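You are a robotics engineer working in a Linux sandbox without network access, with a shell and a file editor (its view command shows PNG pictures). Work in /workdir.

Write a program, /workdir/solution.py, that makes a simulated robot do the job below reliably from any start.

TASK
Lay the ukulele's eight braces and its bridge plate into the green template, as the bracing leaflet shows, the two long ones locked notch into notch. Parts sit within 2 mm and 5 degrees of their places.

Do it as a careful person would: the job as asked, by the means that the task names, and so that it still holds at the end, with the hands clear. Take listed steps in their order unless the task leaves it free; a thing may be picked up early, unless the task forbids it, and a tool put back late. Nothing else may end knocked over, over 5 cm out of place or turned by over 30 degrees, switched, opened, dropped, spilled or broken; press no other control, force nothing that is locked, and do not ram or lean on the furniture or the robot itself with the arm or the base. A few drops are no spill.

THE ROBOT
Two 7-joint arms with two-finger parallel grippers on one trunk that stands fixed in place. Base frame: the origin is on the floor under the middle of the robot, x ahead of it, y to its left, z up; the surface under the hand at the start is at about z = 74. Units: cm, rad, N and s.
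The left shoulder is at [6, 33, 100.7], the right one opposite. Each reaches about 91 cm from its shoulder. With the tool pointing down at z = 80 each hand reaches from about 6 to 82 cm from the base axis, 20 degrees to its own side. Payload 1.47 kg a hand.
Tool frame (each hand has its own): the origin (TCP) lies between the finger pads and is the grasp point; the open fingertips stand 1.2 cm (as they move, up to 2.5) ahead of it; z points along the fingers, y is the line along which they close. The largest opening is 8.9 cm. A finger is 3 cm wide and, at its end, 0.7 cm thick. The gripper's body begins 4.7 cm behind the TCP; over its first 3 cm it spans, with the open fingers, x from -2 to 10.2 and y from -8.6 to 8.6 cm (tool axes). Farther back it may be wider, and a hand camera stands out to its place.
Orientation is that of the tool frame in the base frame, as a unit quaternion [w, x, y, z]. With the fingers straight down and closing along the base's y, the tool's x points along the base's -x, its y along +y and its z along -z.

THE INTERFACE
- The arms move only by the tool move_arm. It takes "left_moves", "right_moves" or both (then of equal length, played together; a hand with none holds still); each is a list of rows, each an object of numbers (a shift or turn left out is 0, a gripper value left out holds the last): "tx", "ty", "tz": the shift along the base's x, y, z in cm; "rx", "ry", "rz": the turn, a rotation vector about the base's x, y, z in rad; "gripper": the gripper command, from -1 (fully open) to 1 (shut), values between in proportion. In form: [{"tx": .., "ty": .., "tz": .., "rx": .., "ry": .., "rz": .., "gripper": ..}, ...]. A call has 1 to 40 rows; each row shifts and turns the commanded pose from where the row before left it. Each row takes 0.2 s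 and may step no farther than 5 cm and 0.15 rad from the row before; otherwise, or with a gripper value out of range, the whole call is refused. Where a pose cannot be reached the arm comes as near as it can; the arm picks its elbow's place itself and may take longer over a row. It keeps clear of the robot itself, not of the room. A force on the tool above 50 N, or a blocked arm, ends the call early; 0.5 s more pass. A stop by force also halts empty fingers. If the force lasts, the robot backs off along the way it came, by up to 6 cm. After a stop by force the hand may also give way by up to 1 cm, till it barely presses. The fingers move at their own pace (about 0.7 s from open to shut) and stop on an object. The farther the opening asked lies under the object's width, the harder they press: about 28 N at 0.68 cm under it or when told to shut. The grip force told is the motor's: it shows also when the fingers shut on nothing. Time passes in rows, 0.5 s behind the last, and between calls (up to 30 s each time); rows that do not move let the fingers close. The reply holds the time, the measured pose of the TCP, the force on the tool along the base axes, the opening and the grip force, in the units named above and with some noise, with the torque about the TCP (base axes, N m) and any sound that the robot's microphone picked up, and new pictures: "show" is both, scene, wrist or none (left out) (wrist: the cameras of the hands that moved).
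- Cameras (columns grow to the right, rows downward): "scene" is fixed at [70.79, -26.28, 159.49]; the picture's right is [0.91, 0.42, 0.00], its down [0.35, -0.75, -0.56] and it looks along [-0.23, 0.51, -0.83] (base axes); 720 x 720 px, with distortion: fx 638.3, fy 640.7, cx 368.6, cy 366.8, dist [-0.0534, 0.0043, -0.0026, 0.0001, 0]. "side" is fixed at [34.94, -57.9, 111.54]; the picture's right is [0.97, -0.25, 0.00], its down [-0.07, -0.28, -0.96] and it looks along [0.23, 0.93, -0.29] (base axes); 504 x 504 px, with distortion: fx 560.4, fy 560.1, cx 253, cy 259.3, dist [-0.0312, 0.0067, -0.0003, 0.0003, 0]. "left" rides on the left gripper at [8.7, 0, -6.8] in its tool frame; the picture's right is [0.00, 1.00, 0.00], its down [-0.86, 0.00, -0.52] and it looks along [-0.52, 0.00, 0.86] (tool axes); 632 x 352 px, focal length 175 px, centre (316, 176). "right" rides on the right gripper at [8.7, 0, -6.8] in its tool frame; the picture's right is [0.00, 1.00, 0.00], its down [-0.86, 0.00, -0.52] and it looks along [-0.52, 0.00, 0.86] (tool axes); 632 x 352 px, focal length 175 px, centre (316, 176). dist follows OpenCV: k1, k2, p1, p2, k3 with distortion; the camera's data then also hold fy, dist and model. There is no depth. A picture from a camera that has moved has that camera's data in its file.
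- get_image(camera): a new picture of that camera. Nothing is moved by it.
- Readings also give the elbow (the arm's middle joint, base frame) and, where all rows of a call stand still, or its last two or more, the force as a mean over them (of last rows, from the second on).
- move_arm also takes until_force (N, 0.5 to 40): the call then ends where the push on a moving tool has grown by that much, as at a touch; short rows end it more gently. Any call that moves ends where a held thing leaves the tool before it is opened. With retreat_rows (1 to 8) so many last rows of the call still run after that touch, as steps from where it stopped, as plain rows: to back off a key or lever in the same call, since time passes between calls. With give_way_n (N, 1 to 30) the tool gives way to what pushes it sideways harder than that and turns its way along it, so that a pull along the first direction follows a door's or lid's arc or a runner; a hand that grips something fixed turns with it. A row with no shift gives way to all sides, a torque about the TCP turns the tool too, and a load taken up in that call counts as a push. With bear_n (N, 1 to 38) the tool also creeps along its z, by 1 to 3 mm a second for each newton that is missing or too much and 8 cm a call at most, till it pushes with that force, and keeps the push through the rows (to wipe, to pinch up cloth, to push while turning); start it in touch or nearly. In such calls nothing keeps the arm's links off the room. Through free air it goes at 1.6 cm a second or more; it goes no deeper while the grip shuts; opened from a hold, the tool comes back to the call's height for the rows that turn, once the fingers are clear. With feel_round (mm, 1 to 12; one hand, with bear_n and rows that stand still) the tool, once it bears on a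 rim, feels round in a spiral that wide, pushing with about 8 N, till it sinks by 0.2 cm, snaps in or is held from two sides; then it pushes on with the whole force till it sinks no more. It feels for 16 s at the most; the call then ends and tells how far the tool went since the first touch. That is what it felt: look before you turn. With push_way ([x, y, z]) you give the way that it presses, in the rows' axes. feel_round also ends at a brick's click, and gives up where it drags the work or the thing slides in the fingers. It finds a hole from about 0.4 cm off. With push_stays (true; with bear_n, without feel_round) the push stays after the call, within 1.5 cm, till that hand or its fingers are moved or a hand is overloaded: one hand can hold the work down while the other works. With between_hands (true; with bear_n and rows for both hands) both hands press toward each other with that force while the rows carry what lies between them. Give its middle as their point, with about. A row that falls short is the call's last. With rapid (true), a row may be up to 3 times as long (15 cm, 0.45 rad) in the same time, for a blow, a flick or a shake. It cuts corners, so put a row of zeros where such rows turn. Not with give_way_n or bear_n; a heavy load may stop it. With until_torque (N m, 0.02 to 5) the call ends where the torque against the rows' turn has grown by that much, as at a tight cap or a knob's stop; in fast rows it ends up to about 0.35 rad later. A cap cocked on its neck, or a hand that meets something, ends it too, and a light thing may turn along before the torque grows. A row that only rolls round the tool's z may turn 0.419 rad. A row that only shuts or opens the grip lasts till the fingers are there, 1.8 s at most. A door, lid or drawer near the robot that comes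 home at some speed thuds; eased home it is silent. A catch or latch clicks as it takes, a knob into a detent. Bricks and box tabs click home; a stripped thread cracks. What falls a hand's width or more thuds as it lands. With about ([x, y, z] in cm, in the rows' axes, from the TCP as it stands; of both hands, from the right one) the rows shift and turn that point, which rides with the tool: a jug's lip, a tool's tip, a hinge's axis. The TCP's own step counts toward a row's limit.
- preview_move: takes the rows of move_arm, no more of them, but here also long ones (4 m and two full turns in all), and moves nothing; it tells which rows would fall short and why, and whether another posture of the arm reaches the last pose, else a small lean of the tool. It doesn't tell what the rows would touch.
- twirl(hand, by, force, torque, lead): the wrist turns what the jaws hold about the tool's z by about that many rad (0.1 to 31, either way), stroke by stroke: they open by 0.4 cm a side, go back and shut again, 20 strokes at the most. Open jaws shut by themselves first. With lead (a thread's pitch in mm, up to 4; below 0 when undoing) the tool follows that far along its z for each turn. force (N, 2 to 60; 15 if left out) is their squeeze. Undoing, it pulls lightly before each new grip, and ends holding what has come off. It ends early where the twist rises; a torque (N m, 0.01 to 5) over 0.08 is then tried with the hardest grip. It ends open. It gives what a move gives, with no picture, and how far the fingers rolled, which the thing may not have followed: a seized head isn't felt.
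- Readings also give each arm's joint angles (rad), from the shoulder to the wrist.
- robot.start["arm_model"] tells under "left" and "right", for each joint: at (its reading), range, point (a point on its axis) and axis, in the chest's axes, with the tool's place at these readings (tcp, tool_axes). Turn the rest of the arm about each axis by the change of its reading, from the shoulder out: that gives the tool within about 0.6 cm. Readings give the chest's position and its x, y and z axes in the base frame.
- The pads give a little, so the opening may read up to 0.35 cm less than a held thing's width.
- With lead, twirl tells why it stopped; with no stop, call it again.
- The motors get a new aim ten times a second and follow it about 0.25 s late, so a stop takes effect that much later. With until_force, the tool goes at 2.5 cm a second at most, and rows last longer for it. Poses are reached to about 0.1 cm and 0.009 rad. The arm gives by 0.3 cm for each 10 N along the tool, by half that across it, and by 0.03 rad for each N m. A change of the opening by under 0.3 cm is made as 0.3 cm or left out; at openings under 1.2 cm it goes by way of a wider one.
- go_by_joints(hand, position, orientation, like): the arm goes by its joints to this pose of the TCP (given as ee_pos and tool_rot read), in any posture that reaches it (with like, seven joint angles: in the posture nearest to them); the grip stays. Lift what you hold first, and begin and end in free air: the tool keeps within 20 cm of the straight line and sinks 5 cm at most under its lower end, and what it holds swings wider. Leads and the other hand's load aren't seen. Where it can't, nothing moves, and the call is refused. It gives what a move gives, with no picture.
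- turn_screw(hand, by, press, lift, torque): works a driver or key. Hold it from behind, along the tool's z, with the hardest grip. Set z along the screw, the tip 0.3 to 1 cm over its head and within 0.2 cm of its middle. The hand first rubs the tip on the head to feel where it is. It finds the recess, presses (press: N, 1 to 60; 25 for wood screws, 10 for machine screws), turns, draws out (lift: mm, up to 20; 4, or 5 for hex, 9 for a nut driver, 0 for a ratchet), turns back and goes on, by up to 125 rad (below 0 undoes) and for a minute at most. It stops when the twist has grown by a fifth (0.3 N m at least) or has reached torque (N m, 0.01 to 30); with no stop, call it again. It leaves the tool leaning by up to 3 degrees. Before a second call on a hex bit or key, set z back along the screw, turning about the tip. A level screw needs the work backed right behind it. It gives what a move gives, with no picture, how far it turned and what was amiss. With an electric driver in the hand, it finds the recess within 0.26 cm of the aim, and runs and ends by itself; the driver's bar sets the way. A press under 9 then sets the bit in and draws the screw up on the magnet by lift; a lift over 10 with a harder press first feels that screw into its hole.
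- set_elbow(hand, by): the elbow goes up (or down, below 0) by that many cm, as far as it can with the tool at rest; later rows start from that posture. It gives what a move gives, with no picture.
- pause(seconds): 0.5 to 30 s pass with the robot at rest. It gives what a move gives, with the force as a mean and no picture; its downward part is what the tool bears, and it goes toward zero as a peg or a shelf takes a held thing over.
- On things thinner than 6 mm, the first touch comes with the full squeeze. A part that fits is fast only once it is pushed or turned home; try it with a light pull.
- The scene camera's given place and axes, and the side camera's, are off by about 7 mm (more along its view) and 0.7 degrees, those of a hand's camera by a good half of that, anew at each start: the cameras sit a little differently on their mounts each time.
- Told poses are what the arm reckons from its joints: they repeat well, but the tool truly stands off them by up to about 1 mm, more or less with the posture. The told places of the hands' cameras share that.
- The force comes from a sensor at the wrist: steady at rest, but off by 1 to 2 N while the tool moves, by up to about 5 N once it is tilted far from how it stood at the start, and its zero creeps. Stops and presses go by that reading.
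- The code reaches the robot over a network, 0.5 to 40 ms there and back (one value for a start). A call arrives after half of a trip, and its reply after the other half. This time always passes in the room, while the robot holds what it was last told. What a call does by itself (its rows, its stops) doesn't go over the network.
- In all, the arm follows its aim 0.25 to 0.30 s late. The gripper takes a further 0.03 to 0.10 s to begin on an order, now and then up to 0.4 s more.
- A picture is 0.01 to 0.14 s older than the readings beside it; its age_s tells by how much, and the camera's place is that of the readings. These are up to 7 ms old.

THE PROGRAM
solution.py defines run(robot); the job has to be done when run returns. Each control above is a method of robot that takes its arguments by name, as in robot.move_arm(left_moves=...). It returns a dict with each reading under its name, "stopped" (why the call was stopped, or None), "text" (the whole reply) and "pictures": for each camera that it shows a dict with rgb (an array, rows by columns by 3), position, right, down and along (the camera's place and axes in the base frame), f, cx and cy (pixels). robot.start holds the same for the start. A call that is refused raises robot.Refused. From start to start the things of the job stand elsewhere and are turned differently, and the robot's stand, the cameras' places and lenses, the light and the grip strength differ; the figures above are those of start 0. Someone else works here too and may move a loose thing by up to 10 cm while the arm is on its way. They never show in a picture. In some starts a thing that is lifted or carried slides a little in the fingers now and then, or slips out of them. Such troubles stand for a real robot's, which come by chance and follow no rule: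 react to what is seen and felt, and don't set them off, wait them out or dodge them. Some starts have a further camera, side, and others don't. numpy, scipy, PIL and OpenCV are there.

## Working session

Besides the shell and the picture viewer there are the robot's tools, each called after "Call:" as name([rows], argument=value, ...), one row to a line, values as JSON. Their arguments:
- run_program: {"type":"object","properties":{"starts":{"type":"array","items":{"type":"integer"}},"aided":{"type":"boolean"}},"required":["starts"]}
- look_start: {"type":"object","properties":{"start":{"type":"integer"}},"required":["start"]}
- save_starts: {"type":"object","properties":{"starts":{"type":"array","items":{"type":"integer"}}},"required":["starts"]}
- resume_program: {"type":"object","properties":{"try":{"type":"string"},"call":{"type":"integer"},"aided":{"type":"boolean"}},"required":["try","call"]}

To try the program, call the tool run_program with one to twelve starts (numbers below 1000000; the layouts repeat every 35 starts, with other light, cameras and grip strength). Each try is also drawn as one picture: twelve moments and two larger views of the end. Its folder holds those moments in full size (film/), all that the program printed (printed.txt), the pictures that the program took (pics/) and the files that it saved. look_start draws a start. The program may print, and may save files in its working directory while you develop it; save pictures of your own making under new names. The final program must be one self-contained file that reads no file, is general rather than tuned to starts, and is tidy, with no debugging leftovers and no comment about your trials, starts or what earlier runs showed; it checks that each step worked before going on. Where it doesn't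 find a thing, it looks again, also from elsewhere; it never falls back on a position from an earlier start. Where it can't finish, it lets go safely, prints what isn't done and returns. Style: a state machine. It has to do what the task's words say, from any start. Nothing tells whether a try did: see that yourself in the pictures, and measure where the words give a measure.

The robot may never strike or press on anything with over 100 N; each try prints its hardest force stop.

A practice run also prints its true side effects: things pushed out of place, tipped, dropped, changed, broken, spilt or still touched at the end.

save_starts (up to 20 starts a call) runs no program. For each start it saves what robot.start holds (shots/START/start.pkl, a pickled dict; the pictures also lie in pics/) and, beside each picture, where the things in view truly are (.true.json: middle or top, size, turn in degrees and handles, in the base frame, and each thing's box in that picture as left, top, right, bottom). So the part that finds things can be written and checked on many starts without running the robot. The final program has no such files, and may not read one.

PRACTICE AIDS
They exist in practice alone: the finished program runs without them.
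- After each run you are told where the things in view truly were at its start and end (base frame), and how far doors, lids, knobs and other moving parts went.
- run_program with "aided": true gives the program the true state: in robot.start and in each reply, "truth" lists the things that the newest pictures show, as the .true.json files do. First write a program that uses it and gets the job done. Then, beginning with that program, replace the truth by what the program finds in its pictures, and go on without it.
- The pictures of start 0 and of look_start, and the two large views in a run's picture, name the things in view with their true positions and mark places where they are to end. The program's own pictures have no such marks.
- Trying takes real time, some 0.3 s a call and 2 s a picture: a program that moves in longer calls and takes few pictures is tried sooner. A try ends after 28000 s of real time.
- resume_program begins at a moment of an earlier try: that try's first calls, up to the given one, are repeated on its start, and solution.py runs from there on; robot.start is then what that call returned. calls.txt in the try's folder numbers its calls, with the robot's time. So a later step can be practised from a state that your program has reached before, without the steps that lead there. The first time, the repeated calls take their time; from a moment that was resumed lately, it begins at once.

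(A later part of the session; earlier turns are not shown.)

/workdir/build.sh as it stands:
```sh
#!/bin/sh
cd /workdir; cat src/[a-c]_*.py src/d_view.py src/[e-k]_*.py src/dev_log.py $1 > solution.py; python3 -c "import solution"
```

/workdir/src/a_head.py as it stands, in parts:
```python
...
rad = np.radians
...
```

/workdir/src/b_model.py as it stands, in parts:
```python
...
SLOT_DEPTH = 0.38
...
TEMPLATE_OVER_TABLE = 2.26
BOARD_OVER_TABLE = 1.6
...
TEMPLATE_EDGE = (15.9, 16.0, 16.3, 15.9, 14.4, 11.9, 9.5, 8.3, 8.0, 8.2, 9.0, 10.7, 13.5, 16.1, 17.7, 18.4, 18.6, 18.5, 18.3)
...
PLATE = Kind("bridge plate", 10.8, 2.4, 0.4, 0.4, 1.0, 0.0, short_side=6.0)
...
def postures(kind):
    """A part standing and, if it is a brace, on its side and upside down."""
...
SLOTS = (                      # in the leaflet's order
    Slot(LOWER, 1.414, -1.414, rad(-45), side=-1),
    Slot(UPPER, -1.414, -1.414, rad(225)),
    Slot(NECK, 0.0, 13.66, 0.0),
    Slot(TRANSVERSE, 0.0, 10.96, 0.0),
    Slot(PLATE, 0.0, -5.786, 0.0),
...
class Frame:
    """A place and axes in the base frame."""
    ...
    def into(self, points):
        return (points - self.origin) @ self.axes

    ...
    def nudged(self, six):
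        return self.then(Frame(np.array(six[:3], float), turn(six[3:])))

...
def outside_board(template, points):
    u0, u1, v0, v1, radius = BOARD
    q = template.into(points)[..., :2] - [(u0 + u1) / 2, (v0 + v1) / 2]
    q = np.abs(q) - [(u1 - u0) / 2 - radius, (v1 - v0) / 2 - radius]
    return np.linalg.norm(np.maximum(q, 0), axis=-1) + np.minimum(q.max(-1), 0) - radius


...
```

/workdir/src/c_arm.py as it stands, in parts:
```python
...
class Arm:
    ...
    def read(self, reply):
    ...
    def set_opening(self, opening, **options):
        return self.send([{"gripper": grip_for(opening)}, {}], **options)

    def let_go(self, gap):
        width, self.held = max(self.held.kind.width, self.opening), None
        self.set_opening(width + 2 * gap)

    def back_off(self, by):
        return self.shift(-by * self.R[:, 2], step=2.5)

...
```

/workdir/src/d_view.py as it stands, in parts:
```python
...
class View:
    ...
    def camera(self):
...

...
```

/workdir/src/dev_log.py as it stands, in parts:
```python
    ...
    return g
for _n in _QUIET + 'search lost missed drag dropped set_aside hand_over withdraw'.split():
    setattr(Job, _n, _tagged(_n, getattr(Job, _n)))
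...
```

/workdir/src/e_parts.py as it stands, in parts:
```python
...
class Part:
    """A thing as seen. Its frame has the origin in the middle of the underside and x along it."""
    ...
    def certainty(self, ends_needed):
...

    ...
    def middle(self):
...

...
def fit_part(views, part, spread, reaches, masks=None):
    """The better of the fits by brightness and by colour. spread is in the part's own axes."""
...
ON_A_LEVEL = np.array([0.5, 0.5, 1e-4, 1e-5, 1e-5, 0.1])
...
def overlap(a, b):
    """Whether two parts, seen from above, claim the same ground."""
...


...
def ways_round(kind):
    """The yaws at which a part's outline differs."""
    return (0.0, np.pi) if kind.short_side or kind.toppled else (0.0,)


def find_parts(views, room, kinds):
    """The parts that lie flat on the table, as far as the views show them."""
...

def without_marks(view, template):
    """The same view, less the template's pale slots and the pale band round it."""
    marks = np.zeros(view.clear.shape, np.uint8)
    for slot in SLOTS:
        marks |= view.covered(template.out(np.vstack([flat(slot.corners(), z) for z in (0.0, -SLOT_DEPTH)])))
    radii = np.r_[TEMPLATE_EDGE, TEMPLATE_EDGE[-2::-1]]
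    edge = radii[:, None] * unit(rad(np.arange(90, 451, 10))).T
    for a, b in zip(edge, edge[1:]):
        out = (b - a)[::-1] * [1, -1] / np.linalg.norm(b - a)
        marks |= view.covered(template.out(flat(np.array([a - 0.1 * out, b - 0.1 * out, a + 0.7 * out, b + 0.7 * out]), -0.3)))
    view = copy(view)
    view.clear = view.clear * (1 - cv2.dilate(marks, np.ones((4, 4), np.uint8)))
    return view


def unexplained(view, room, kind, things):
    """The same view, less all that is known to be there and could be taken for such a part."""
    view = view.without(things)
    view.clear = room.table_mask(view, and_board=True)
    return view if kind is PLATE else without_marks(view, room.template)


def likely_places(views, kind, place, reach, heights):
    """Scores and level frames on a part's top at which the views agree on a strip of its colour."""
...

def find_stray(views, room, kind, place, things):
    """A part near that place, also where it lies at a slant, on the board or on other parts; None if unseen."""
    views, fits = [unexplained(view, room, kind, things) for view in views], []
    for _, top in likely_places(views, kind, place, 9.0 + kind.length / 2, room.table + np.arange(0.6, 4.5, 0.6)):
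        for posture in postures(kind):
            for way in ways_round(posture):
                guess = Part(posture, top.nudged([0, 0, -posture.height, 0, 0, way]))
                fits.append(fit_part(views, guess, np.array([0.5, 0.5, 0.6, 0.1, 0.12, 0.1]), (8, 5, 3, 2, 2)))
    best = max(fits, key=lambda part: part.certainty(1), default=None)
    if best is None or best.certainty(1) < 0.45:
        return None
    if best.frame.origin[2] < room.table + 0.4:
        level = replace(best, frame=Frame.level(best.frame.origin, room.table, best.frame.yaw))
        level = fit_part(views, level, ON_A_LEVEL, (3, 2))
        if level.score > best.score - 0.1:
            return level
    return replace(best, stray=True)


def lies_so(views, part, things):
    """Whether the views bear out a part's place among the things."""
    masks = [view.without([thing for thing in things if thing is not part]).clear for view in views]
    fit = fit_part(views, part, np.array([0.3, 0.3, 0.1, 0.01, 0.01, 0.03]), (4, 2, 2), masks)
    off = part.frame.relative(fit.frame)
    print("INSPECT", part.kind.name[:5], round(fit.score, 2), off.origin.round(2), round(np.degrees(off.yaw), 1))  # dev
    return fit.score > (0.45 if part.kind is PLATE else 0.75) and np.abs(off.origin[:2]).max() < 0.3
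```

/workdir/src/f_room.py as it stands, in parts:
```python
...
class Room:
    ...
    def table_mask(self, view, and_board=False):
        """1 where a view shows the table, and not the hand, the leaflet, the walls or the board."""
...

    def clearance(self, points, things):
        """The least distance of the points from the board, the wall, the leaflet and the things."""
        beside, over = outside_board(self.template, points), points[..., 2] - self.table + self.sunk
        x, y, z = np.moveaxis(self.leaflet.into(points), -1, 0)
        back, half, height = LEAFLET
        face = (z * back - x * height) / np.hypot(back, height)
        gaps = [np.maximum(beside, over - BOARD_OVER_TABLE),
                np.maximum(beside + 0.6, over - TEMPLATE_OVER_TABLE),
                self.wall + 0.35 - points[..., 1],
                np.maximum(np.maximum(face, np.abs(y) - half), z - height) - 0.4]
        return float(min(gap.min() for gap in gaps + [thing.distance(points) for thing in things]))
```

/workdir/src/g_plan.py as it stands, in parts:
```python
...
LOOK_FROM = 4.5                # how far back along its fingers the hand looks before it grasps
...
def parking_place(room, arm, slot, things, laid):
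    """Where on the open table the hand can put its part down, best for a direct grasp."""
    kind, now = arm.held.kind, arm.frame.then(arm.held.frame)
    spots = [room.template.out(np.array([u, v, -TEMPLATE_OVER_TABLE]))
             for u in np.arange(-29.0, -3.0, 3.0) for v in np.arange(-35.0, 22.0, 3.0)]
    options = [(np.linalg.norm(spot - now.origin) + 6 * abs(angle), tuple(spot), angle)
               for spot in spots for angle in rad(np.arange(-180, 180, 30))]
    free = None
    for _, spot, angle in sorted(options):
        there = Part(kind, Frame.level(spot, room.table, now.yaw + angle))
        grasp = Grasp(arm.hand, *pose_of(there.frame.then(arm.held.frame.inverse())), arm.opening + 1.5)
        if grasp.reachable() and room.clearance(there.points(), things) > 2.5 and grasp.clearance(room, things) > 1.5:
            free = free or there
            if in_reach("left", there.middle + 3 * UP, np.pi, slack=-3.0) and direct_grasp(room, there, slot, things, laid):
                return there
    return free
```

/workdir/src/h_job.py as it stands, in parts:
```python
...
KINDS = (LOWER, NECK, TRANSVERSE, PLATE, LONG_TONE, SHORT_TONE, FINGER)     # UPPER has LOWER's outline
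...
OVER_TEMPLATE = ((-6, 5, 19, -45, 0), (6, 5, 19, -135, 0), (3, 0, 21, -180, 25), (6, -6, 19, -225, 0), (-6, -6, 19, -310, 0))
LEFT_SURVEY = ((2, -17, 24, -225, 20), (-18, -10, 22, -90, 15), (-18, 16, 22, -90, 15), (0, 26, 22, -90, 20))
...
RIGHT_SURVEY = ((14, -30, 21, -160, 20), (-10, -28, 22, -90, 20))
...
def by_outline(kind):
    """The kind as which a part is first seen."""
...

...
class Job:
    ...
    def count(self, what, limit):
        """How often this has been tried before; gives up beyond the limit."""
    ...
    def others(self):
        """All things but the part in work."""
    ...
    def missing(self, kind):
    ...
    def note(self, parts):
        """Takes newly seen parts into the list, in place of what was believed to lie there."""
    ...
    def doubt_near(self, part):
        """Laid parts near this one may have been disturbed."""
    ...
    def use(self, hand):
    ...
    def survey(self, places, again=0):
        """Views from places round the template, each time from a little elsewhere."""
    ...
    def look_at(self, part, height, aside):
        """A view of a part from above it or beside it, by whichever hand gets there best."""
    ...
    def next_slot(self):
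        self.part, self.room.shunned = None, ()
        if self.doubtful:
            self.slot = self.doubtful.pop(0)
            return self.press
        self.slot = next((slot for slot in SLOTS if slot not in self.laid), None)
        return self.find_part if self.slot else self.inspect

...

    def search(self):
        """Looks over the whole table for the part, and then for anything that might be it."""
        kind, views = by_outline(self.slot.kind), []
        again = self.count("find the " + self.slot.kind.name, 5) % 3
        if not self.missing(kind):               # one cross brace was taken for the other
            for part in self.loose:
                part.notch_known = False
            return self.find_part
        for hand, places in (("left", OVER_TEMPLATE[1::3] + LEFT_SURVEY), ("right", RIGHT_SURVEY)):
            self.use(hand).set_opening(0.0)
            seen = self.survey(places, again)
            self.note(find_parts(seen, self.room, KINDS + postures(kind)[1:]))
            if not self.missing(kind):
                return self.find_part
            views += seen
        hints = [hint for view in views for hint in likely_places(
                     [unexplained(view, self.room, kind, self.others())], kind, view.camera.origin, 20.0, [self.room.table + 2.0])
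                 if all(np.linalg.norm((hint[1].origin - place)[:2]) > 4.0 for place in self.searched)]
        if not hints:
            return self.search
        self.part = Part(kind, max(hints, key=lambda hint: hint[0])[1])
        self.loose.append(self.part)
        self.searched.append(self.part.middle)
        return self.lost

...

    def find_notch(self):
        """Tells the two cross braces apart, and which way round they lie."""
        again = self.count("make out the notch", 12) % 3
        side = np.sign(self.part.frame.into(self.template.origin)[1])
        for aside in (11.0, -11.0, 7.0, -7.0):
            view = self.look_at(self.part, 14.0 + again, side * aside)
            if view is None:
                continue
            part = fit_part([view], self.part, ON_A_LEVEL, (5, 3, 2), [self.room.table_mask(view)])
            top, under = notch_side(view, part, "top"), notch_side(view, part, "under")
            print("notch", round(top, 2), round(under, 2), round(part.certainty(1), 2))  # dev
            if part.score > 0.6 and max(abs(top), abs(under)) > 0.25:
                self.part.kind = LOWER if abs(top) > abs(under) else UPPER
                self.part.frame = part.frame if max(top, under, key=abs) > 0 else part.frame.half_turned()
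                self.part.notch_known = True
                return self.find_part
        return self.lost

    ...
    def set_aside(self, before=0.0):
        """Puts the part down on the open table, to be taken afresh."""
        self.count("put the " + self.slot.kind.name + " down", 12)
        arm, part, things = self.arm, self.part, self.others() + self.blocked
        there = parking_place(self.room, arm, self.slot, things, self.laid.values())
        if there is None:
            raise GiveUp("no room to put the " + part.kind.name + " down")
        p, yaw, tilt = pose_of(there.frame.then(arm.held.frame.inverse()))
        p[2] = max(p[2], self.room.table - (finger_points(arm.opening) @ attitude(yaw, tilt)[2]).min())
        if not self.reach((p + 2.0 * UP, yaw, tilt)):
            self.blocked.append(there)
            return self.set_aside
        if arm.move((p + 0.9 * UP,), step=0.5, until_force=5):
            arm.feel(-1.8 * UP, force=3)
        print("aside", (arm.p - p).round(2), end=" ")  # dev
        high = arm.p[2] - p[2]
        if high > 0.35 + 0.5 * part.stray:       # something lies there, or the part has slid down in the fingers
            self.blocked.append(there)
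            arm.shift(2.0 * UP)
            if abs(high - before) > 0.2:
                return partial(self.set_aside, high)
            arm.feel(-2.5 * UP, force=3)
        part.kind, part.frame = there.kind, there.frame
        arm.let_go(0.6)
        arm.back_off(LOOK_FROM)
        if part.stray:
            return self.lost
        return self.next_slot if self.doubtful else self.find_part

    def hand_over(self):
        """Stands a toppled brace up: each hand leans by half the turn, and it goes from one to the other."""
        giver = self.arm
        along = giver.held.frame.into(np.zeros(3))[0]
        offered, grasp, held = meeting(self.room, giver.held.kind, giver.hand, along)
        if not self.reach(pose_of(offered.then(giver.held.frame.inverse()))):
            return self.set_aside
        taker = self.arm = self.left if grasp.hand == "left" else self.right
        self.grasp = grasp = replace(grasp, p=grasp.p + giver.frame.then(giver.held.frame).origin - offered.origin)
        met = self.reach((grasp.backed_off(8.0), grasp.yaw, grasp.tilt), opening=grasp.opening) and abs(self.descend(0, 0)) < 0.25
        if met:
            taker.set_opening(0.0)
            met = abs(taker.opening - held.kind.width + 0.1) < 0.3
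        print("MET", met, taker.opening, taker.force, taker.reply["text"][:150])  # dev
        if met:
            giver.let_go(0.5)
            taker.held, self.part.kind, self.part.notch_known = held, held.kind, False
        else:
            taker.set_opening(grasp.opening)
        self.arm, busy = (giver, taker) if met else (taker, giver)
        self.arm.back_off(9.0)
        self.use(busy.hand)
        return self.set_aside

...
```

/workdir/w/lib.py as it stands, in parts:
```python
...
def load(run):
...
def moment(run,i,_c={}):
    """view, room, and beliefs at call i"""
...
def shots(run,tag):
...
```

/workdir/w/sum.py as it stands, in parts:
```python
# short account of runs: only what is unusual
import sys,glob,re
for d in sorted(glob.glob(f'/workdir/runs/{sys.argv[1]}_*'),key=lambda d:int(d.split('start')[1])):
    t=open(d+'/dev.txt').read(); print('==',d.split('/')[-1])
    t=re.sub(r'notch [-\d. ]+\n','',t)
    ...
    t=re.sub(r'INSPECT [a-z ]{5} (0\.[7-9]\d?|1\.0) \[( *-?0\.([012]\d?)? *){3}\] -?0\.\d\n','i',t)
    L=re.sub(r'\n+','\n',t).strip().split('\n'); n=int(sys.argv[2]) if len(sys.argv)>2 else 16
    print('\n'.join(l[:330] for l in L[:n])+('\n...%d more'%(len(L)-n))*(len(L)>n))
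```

View /workdir/w/a.png

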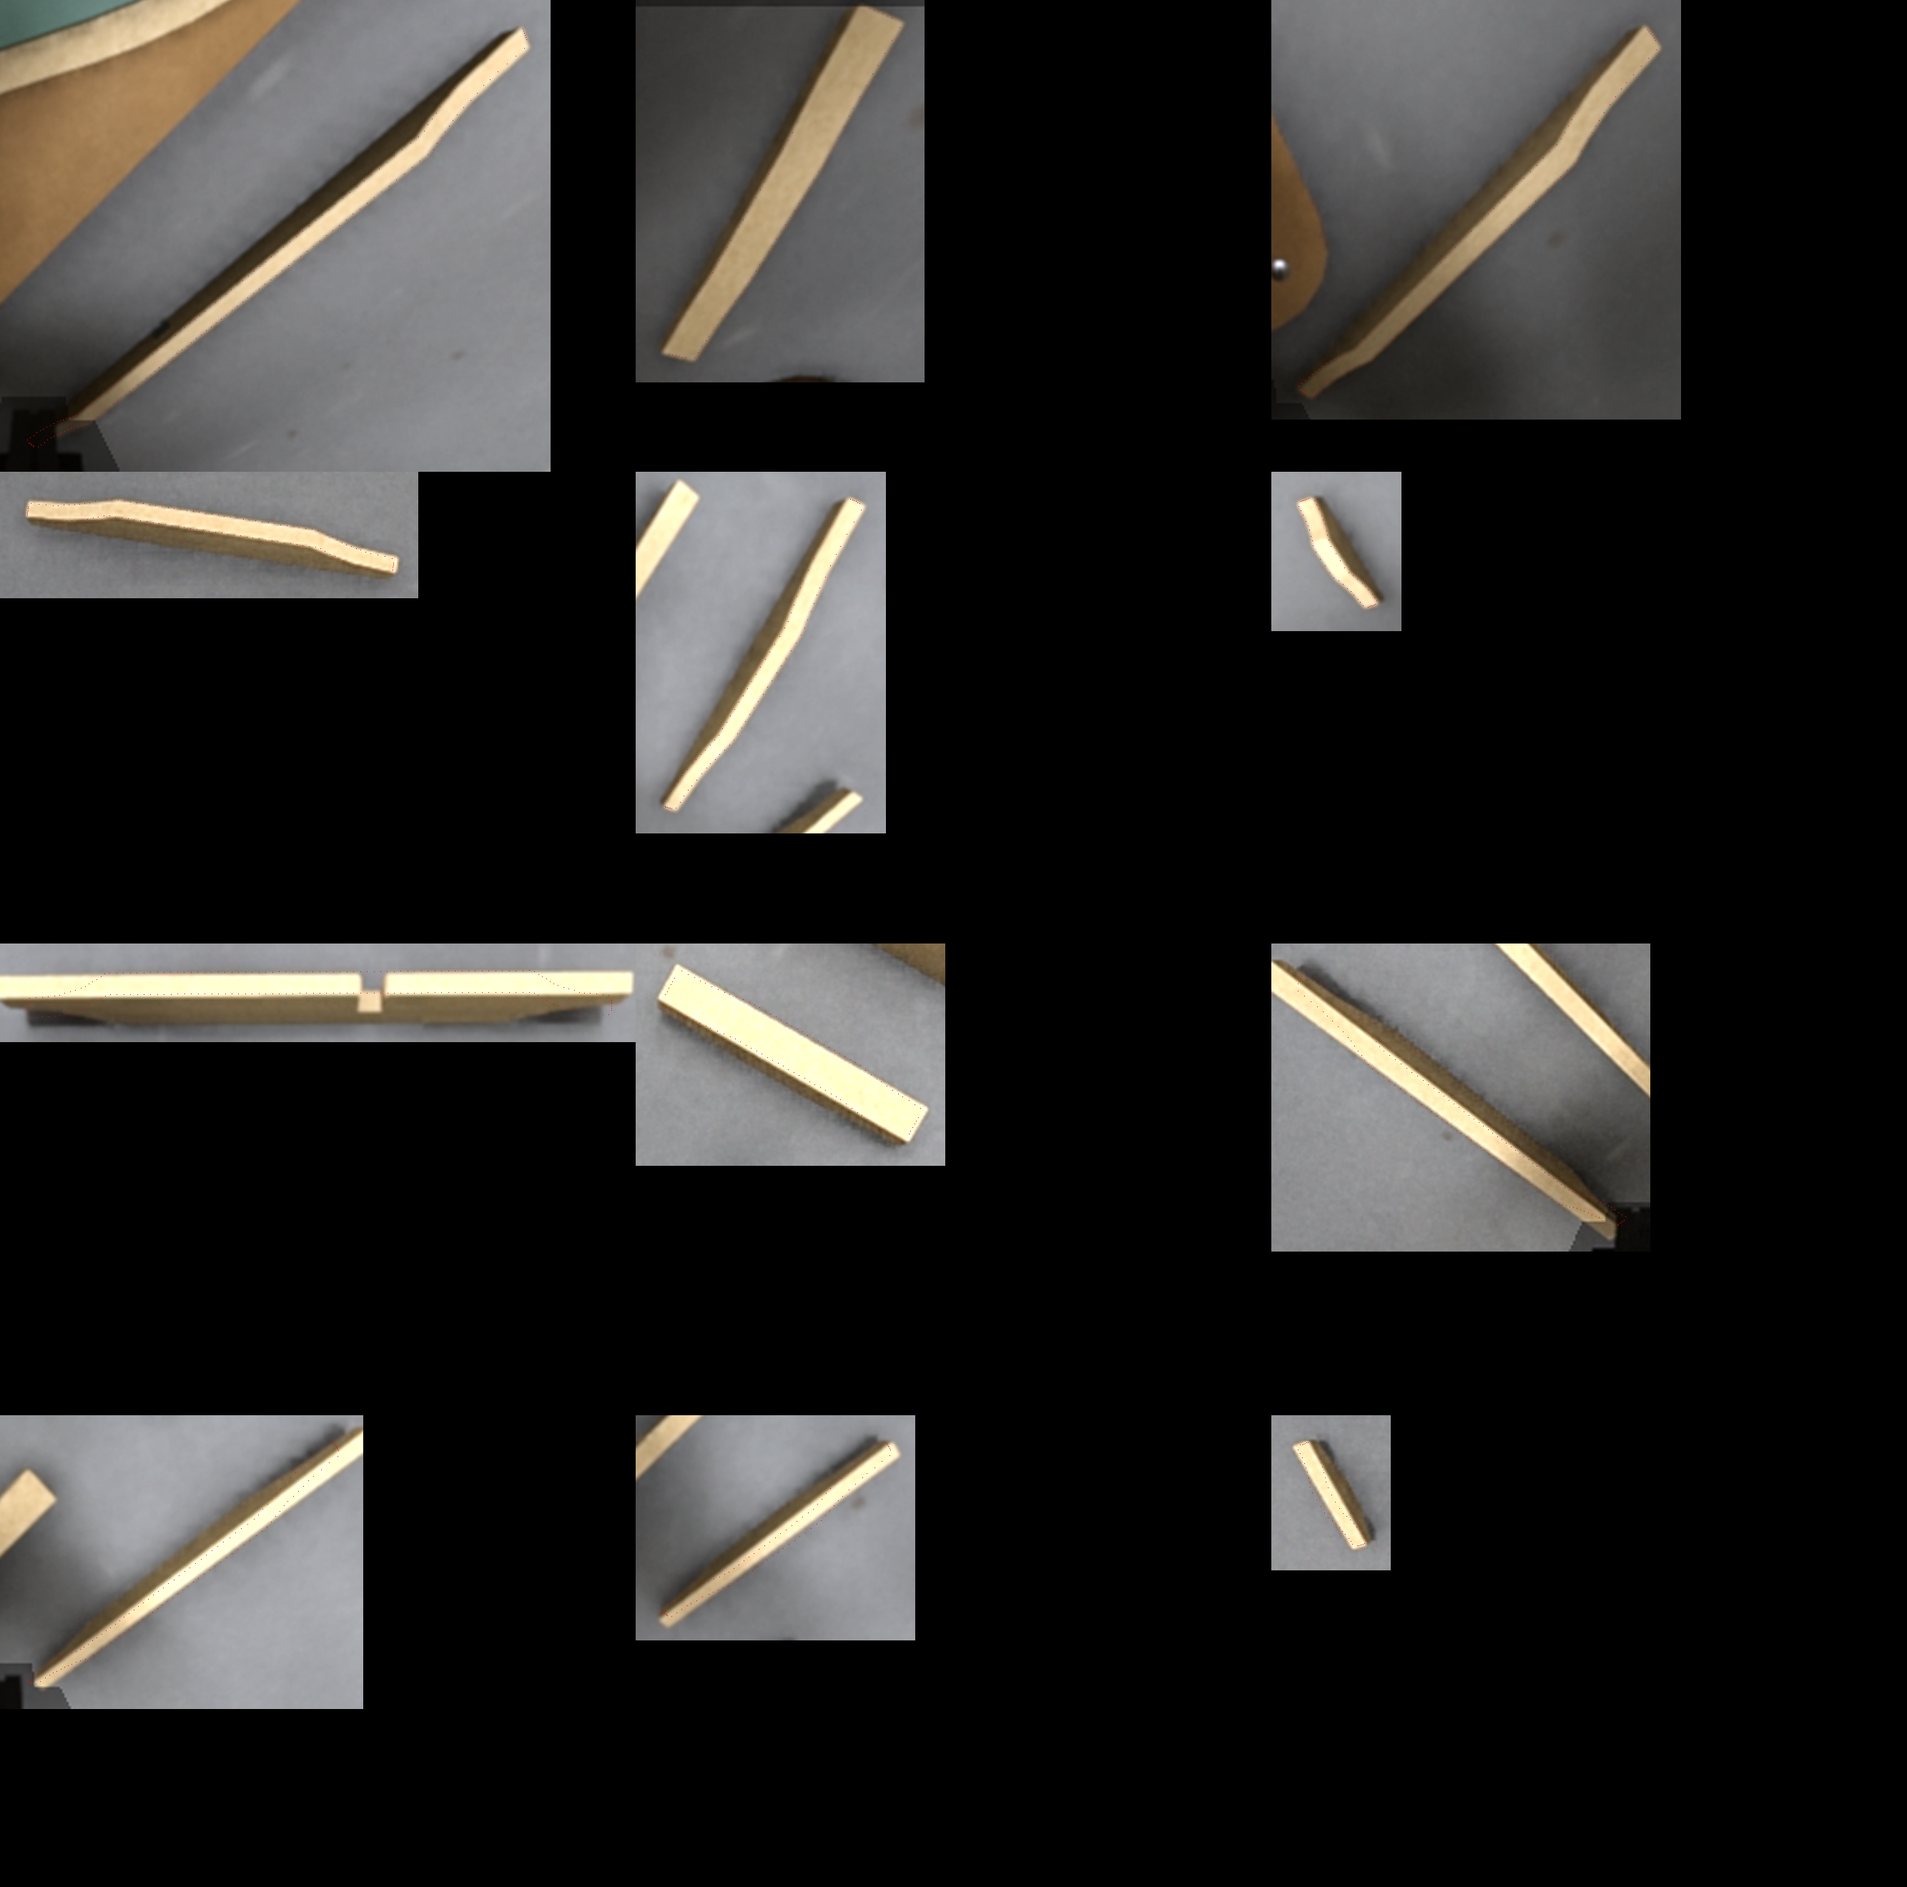

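```bash
cd /workdir && python3 - <<'E'
def sub(f,a,b):
    s=open(f).read(); assert s.count(a)==1,(f,a,s.count(a)); open(f,'w').write(s.replace(a,b))
def between(f,a,b,new):
    s=open(f).read(); i=s.index(a); j=s.index(b,i); open(f,'w').write(s[:i]+new+s[j:])
H='src/h_job.py'; G='src/g_plan.py'; B='src/b_model.py'; P='src/e_parts.py'; F='src/f_room.py'
between(H,"    def search(self):","    def find_notch(self):",'''    def newcomers(self, views, kind):
        """The parts of that kind that the views show and that are not known yet. The other parts are noted."""
        parts = [part for part in find_parts(views, self.room, KINDS + postures(kind)[1:])
                 if part.kind is PLATE or not (self.rest and overlap(part, self.rest))]
        new = [part for part in parts if by_outline(part.kind) is kind
               and not any(by_outline(old.kind) is kind and overlap(old, part) for old in self.loose)]
        self.note([part for part in parts if part not in new and not part.kind.toppled])
        return new

    def leads(self, kind, again):
        """Looks over the whole table for a part of that kind, and then for anything that might be one."""
        views, hints = [], []
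        for hand, places in (("left", OVER_TEMPLATE[1::3] + LEFT_SURVEY), ("right", RIGHT_SURVEY)):
            self.use(hand).set_opening(0.0)
            seen = self.survey(places, again)
            yield from self.newcomers(seen, kind)
            views += seen
        for view in views:
            rest = unexplained(view, self.room, kind, self.others())
            hints += likely_places([rest], kind, view.camera.origin, 20.0, [self.room.table + 2.0])
        for _, frame in sorted(hints, key=lambda hint: -hint[0]):
            yield Part(kind, frame)

    def search(self):
        """Follows up the best lead to the part that has not been tried yet."""
        kind = by_outline(self.slot.kind)
        again = self.count("find the " + self.slot.kind.name, 8) % 3
        if not self.missing(kind):               # one cross brace was taken for the other
            for part in self.loose:
                part.notch_known = False
            return self.find_part
        for part in self.leads(kind, again):
            if all(np.linalg.norm((part.middle - place)[:2]) > 3.0 for place in self.searched):
                self.part = part
                self.loose.append(part)
                self.searched.append(part.middle)
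                return self.examine
        self.searched = []
        return self.search

    def examine(self):
        """The part may not be as it was believed to lie: looks at that place from above and from both sides."""
        self.count("keep track of the " + self.slot.kind.name, 20)
        believed, kind, self.part = self.part, by_outline(self.part.kind), None
        self.loose.remove(believed)
        views, found = [], []
        for height, aside in ((21.0, 0.0), (15.0, 9.0), (15.0, -9.0)):
            view = self.look_at(found[0] if found else believed, height, aside)
            if view:
                views.append(view)
                found += [part for part in self.newcomers([view], kind)
                          if np.linalg.norm(part.middle - believed.middle) < 14.0]
        part = next(filter(None, (true_posture(views, self.room, part) for part in found)), None)
        if views and not part:
            part = find_stray(views, self.room, kind, believed.middle, self.others())
        if part and part.stray:
            self.loose.append(part)
            self.doubt_near(part)
        elif part:
            self.note([part])
        return self.find_part

''')
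s=open(H).read().replace("self.lost","self.examine"); open(H,'w').write(s)
s=open('src/dev_log.py').read().replace("'lost'","'examine'").replace("search lost","search examine"); open('src/dev_log.py','w').write(s)
sub(H,"        self.part, self.room.shunned = None, ()\n","        self.part, self.searched, self.room.shunned = None, [], ()\n")
# after a hand-over the posture is checked
sub(H,'''        part.kind, part.frame = there.kind, there.frame
        arm.let_go(0.6)
        arm.back_off(LOOK_FROM)
        if part.stray:
''','''        unsure = part.stray or part.kind is not there.kind
        part.kind, part.frame = there.kind, there.frame
        arm.let_go(0.6)
        arm.back_off(LOOK_FROM)
        if unsure:
''')
sub(H,"            taker.held, self.part.kind, self.part.notch_known = held, held.kind, False\n","            taker.held, self.part.notch_known = held, False\n")
# never back on the very spot
sub(G,'''    options = [(np.linalg.norm(spot - now.origin) + 6 * abs(angle), tuple(spot), angle)
               for spot in spots for angle in rad(np.arange(-180, 180, 30))]
''','''    options = [(np.linalg.norm(spot - now.origin) + 6 * abs(angle), tuple(spot), angle)
               for spot in spots for angle in rad(np.arange(-180, 180, 30))
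               if np.linalg.norm((spot - now.origin)[:2]) > 2.0]
''')
sub(F,'''    def clearance(self, points, things):''','''    def floor_under(self, points):
        """The least height at which anything can lie at these places."""
        u, v, _ = self.template.into(points).T
        edge = np.interp(np.abs(np.arctan2(u, v)), rad(np.arange(0, 181, 10)), TEMPLATE_EDGE)
        on_board = outside_board(self.template, points) < -0.3
        return self.table + np.where(np.hypot(u, v) < edge - 0.3, TEMPLATE_OVER_TABLE - SLOT_DEPTH, BOARD_OVER_TABLE * on_board)

    def clearance(self, points, things):''')
sub(P,'''def without_marks(view, template):
    """The same view, less the template's pale slots and the pale band round it."""
    marks = np.zeros(view.clear.shape, np.uint8)
    for slot in SLOTS:''','''def true_posture(views, room, part):
    """The part in the posture that the views, taken one by one, bear out best; None if they bear out none."""
    rivals = []
    for posture in postures(part.kind.standing):
        for way in ways_round(posture):
            guess = Part(posture, part.frame.nudged([0, 0, 0, 0, 0, way]))
            fits = [fit_part([view], guess, ON_A_LEVEL, (5, 3, 2), [room.table_mask(view)]) for view in views]
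            rivals.append((np.mean([fit.certainty(1) for fit in fits]), max(fits, key=lambda fit: fit.certainty(2))))
    print("POSTURES", *["%.2f" % r[0] for r in rivals], end=" ")  # dev
    score, best = max(rivals, key=lambda rival: rival[0])
    return best if score > 0.45 else None


def without_marks(view, template, slots):
    """The same view, less these pale slots and the pale band round the template."""
    marks = np.zeros(view.clear.shape, np.uint8)
    for slot in slots:''')
sub(P,"def unexplained(view, room, kind, things):","def unexplained(view, room, kind, things, slots=SLOTS):")
sub(P,"without_marks(view, room.template)","without_marks(view, room.template, slots)")
sub(P,"return (0.0, np.pi) if kind.short_side or kind.toppled else (0.0,)","return (0.0, np.pi) if kind.short_side or (kind.toppled and not kind.inverted) else (0.0,)")
between(P,"def find_stray(","def lies_so(",'''def stray_fits(views, room, kind, place, heights):
    """Free fits of a part, in all its postures, to the likely places; less those that would lie within the board."""
    for _, top in likely_places(views, kind, place, 9.0 + kind.length / 2, heights):
        for posture in postures(kind):
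            for way in ways_round(posture):
                guess = Part(posture, top.nudged([0, 0, -posture.height, 0, 0, way]))
                fit = fit_part(views, guess, np.array([0.5, 0.5, 0.6, 0.1, 0.12, 0.1]), (8, 5, 3, 2, 2))
                points = fit.points()
                if fit.certainty(1) > 0.45 and np.percentile(room.floor_under(points) - points[:, 2], 75) < 0.35:
                    yield fit


def find_stray(views, room, kind, place, things):
    """A part near that place, also where it lies at a slant, on the board or on other parts; None if unseen."""
    masked = [unexplained(view, room, kind, things) for view in views]
    fits = list(stray_fits(masked, room, kind, place, room.table + np.arange(0.6, 4.5, 0.6)))
    if not any(fit.certainty(1) > 0.75 for fit in fits):         # it may lie along a slot
        unmasked = [unexplained(view, room, kind, things, ()) for view in views]
        fits += stray_fits(unmasked, room, kind, place, room.template.origin[2] + np.array([0.5, 0.85, 1.2]))
    best = max(fits, key=lambda part: part.certainty(1), default=None)
    if best and best.frame.origin[2] < room.table + 0.4:
        level = true_posture(views, room, replace(best, frame=Frame.level(best.frame.origin, room.table, best.frame.yaw)))
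        if level and level.score > best.score - 0.1:
            return level
    return best and replace(best, stray=True)


''')
E
cat > w/t3.py <<'E'
# find_stray on recorded 'lost' views
exec(open('/workdir/w/lib.py').read())
import builtins
print=lambda *a,**k: None
for run in sorted(os.path.basename(d) for p in sys.argv[1:] for d in glob.glob('/workdir/runs/'+p)):
    I=shots(run,'lost')+shots(run,'examine'); groups=[]
    for i in I:
        if groups and i-groups[-1][-1]<6 and len(groups[-1])<3: groups[-1].append(i)
        else: groups.append([i])
    for g in groups:
        if len(g)<2: continue
        ms=[moment(run,i) for i in g]; m=ms[-1]; k=by_outline(m.slot.kind)
        b=next(moment(run,j).part for j in range(g[0],0,-1) if moment(run,j).part)
        T=[t for x in ms for t in x.reply.get('truth',[]) if t['name']==m.slot.kind.name]
        t=min(T,key=lambda t:np.linalg.norm(b.middle-t['centre'])) if T else None
        things=m.loose+list(m.laid.values())+[m.rest]*bool(m.rest); t0=time.time()
        f=find_stray([x.view for x in ms],m.room,k,b.middle,things)
        builtins.print(run,g[0],k.name[:8],t and (t['centre'],t['yaw'],t['tilt']),'=>',f and (f.middle.round(1).tolist(),round(np.degrees(f.frame.yaw)),'inv' if f.kind.inverted else 'side' if f.kind.toppled else 'up',f.stray,round(f.certainty(1),2)),'%.0fs'%(time.time()-t0))
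E
./build.sh && python3 w/t3.py '022_*' '024_start21' '021_start13' | cut -c1-170
```

```text
021_start13 372 bridge p ([62.0, 25.0, 76.1], -90.0, 0) => ([62.0, 24.9, 76.3], -1, 'up', True, 0.78) 1s
021_start13 383 bridge p ([62.0, 25.0, 76.1], -90.0, 0) => ([62.0, 24.9, 76.0], -1, 'up', True, 0.78) 1s
021_start13 391 bridge p ([62.0, 25.0, 76.1], -90.0, 0) => ([61.7, 24.9, 76.3], -1, 'up', True, 0.73) 2s
021_start13 400 bridge p ([62.0, 25.0, 76.1], -90.0, 0) => ([61.6, 24.9, 76.4], -1, 'up', True, 0.78) 1s
021_start13 411 bridge p ([62.0, 25.0, 76.1], -90.0, 0) => ([61.8, 24.9, 76.1], -1, 'up', True, 0.77) 1s
021_start13 426 bridge p ([62.0, 24.9, 76.1], -90.0, 0) => ([61.9, 24.9, 76.0], -1, 'up', True, 0.74) 2s
021_start13 439 bridge p ([62.1, 24.9, 76.1], -90.0, 0) => ([61.9, 24.8, 76.1], -1, 'up', True, 0.75) 1s
021_start13 449 bridge p ([62.1, 24.9, 76.1], -90.0, 0) => ([61.7, 24.9, 76.3], -1, 'up', True, 0.71) 2s
021_start13 457 bridge p ([62.1, 24.9, 76.1], -90.0, 0) => ([61.7, 24.9, 76.3], -1, 'up', True, 0.75) 2s
021_start13 467 bridge p ([62.1, 24.9, 76.1], -90.0, 0) => ([61.9, 24.8, 76.1], -1, 'up', True, 0.76) 1s
022_start1 53 lower cr ([63.6, 24.5, 76.5], -45.0, 59) => ([63.6, 24.5, 76.6], -45, 'side', True, 0.9) 4s
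022_start1 63 lower cr ([63.6, 24.5, 76.5], -45.0, 59) => ([63.6, 24.5, 76.6], -45, 'side', True, 0.96) 3s
022_start1 145 neck bra ([58.3, 40.7, 76.6], -48.0, 180) => ([58.4, 40.7, 76.6], 133, 'inv', True, 1.0) 1s
022_start1 213 bridge p ([55.9, 24.4, 77.0], -120.0, 11) => ([56.0, 24.4, 77.0], -29, 'up', True, 0.86) 1s
022_start1 352 finger b ([70.0, 21.7, 76.5], -129.0, 90) => ([70.1, 21.6, 76.5], 51, 'side', True, 1.0) 1s
022_start16 141 neck bra ([61.7, 35.5, 76.7], -166.0, 0) => ([61.7, 35.4, 76.7], 14, 'up', True, 1.0) 1s
022_start16 290 short to ([56.5, 13.1, 76.8], 2.0, 0) => ([56.5, 13.0, 76.9], 2, 'up', True, 1.0) 2s
022_start4 87 lower cr ([54.7, 30.1, 76.6], -125.0, 90) => ([54.7, 30.0, 76.6], 54, 'side', True, 0.92) 2s
022_start4 167 neck bra ([57.1, 39.7, 77.0], 35.0, 90) => ([57.3, 39.7, 76.9], 35, 'side', True, 0.95) 2s
022_start4 249 transver ([60.3, 33.4, 77.1], -6.0, 0) => ([60.5, 33.3, 77.0], 174, 'up', True, 0.98) 2s
022_start4 329 bridge p ([63.2, 23.7, 77.6], -105.0, 0) => ([63.3, 23.7, 77.6], -15, 'up', True, 0.75) 1s
022_start4 552 finger b ([70.2, 21.2, 76.5], 55.0, 90) => ([70.3, 21.1, 76.5], -125, 'side', True, 1.0) 2s
022_start5 193 long ton ([64.1, 9.4, 76.9], 11.0, 0) => ([64.2, 9.3, 76.9], 10, 'up', True, 0.99) 2s
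022_start5 297 finger b ([54.0, 20.8, 76.5], -23.0, 90) => ([54.0, 20.5, 76.5], 157, 'side', True, 0.97) 1s
022_start5 301 finger b ([69.4, 21.8, 76.4], 45.0, 0) => None 2s
022_start5 331 finger b ([69.4, 21.8, 76.4], 45.0, 0) => None 2s
022_start5 359 finger b ([69.4, 21.8, 76.4], 45.0, 0) => None 2s
022_start5 379 finger b ([69.4, 21.8, 76.4], 45.0, 0) => ([73.6, 5.9, 75.1], 19, 'inv', True, 0.47) 2s
022_start5 405 finger b ([69.4, 21.8, 76.4], 45.0, 0) => None 2s
024_start21 73 lower cr ([42.0, 6.9, 74.3], 179.0, 90) => ([42.0, 7.0, 74.3], 179, 'side', False, 0.91) 2s
```

```bash
cd /workdir && python3 - <<'E'
def sub(f,a,b):
    s=open(f).read(); assert s.count(a)==1,(f,a,s.count(a)); open(f,'w').write(s.replace(a,b))
H='src/h_job.py'
sub(H,'''        if part and part.stray:
            self.loose.append(part)
            self.doubt_near(part)
        elif part:
            self.note([part])
        return self.find_part
''','''        if part and part.stray:
            self.loose.append(part)
            self.doubt_near(part)
        elif part:
            self.note([part])
            return self.next_slot if self.doubtful else self.find_part
        return self.find_part
''')
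s=open('w/sum.py').read()
s=s.replace("    L=re.sub(","""    t=re.sub(r'time: [\\d.]+\\n(?:(?:left|right|lef|rig)[^\\n]*\\n?|l\\n|r\\n)*','',t)
    t=re.sub(r'A [-0-9. ]*F[-0-9,]* \\| B[^\\n]*\\| R','A..R',t)
    t=t.replace('; the commanded pose is now the measured one','').replace('stopped in ','')
    t=re.sub(r'FOUND +\\[[^\\]]*\\] -?\\d+ 0 (1\\.0|0\\.[89]\\d?) ?','F ',t)
    t=re.sub(r'\\n> \\d+ (set_aside|dropped|missed) [a-z ]{10}',lambda m:' <'+m[1][:4]+'>',t)
    L=re.sub(""")
s=s.replace("print('==',d.split('/')[-1])","print('==',d.split('/')[-1],verdict(d))")
s=s.replace("import sys,glob,re\n","""import sys,glob,re,pickle,numpy as np
SEAT={'lower cross brace':[(63.41,24.29,76.6,-45,360)],'upper cross brace':[(60.59,24.29,76.6,-135,360)],'transverse bar':[(62,36.66,76.65,0,180)],'neck brace':[(62,39.36,76.25,0,180)],'bridge plate':[(62,19.91,76.08,-90,360)],'long tone bar':[(61.6,14.73,76.5,-14,180)],'short tone bar':[(61.4,11.33,76.45,-14,180)],'finger brace':[(69.43,21.91,76.38,45,180),(54.57,21.91,76.38,135,180)]}
def verdict(d):
    log=pickle.load(open(d+'/log.pkl','rb')); S=pickle.load(open(d+'/snap.pkl','rb')); dy=5*(S[max(S)]['template'][0][1]>28); bad=[]
    if not any('truth' in l[2] for l in log): return ''
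    for n,seats in SEAT.items():
        T=next((T for l in log[::-1] for T in [[t for t in l[2].get('truth',[]) if t['name']==n]] if len(T)==len(seats)),[])
        for x,y,z,a,per in seats:
            t=min(T,key=lambda t:np.hypot(t['centre'][0]-x,t['centre'][1]-y-dy),default=None)
            if not t or np.linalg.norm(np.subtract(t['centre'],(x,y+dy,z)))>0.2 or t['tilt']>1 or abs((t['yaw']-a+per/2)%per-per/2)>3: bad.append((n,t and (t['centre'],t['yaw'],t['tilt'])))
    return 'BAD '+str(bad) if bad else 'ALL SEATED'
""")
open('w/sum.py','w').write(s)
E
python3 w/sum.py 022 0 | grep ==; ./build.sh src/x_drop.py
```

```text
== 022_start1 BAD [('neck brace', ([62.0, 39.5, 76.2], 0.0, 180))]
== 022_start4 ALL SEATED
== 022_start5 BAD [('finger brace', ([54.0, 20.8, 76.5], -23.0, 90))]
== 022_start11 ALL SEATED
== 022_start16 BAD [('finger brace', ([54.6, 21.8, 76.3], 135.0, 180))]
== 022_start17 ALL SEATED
```

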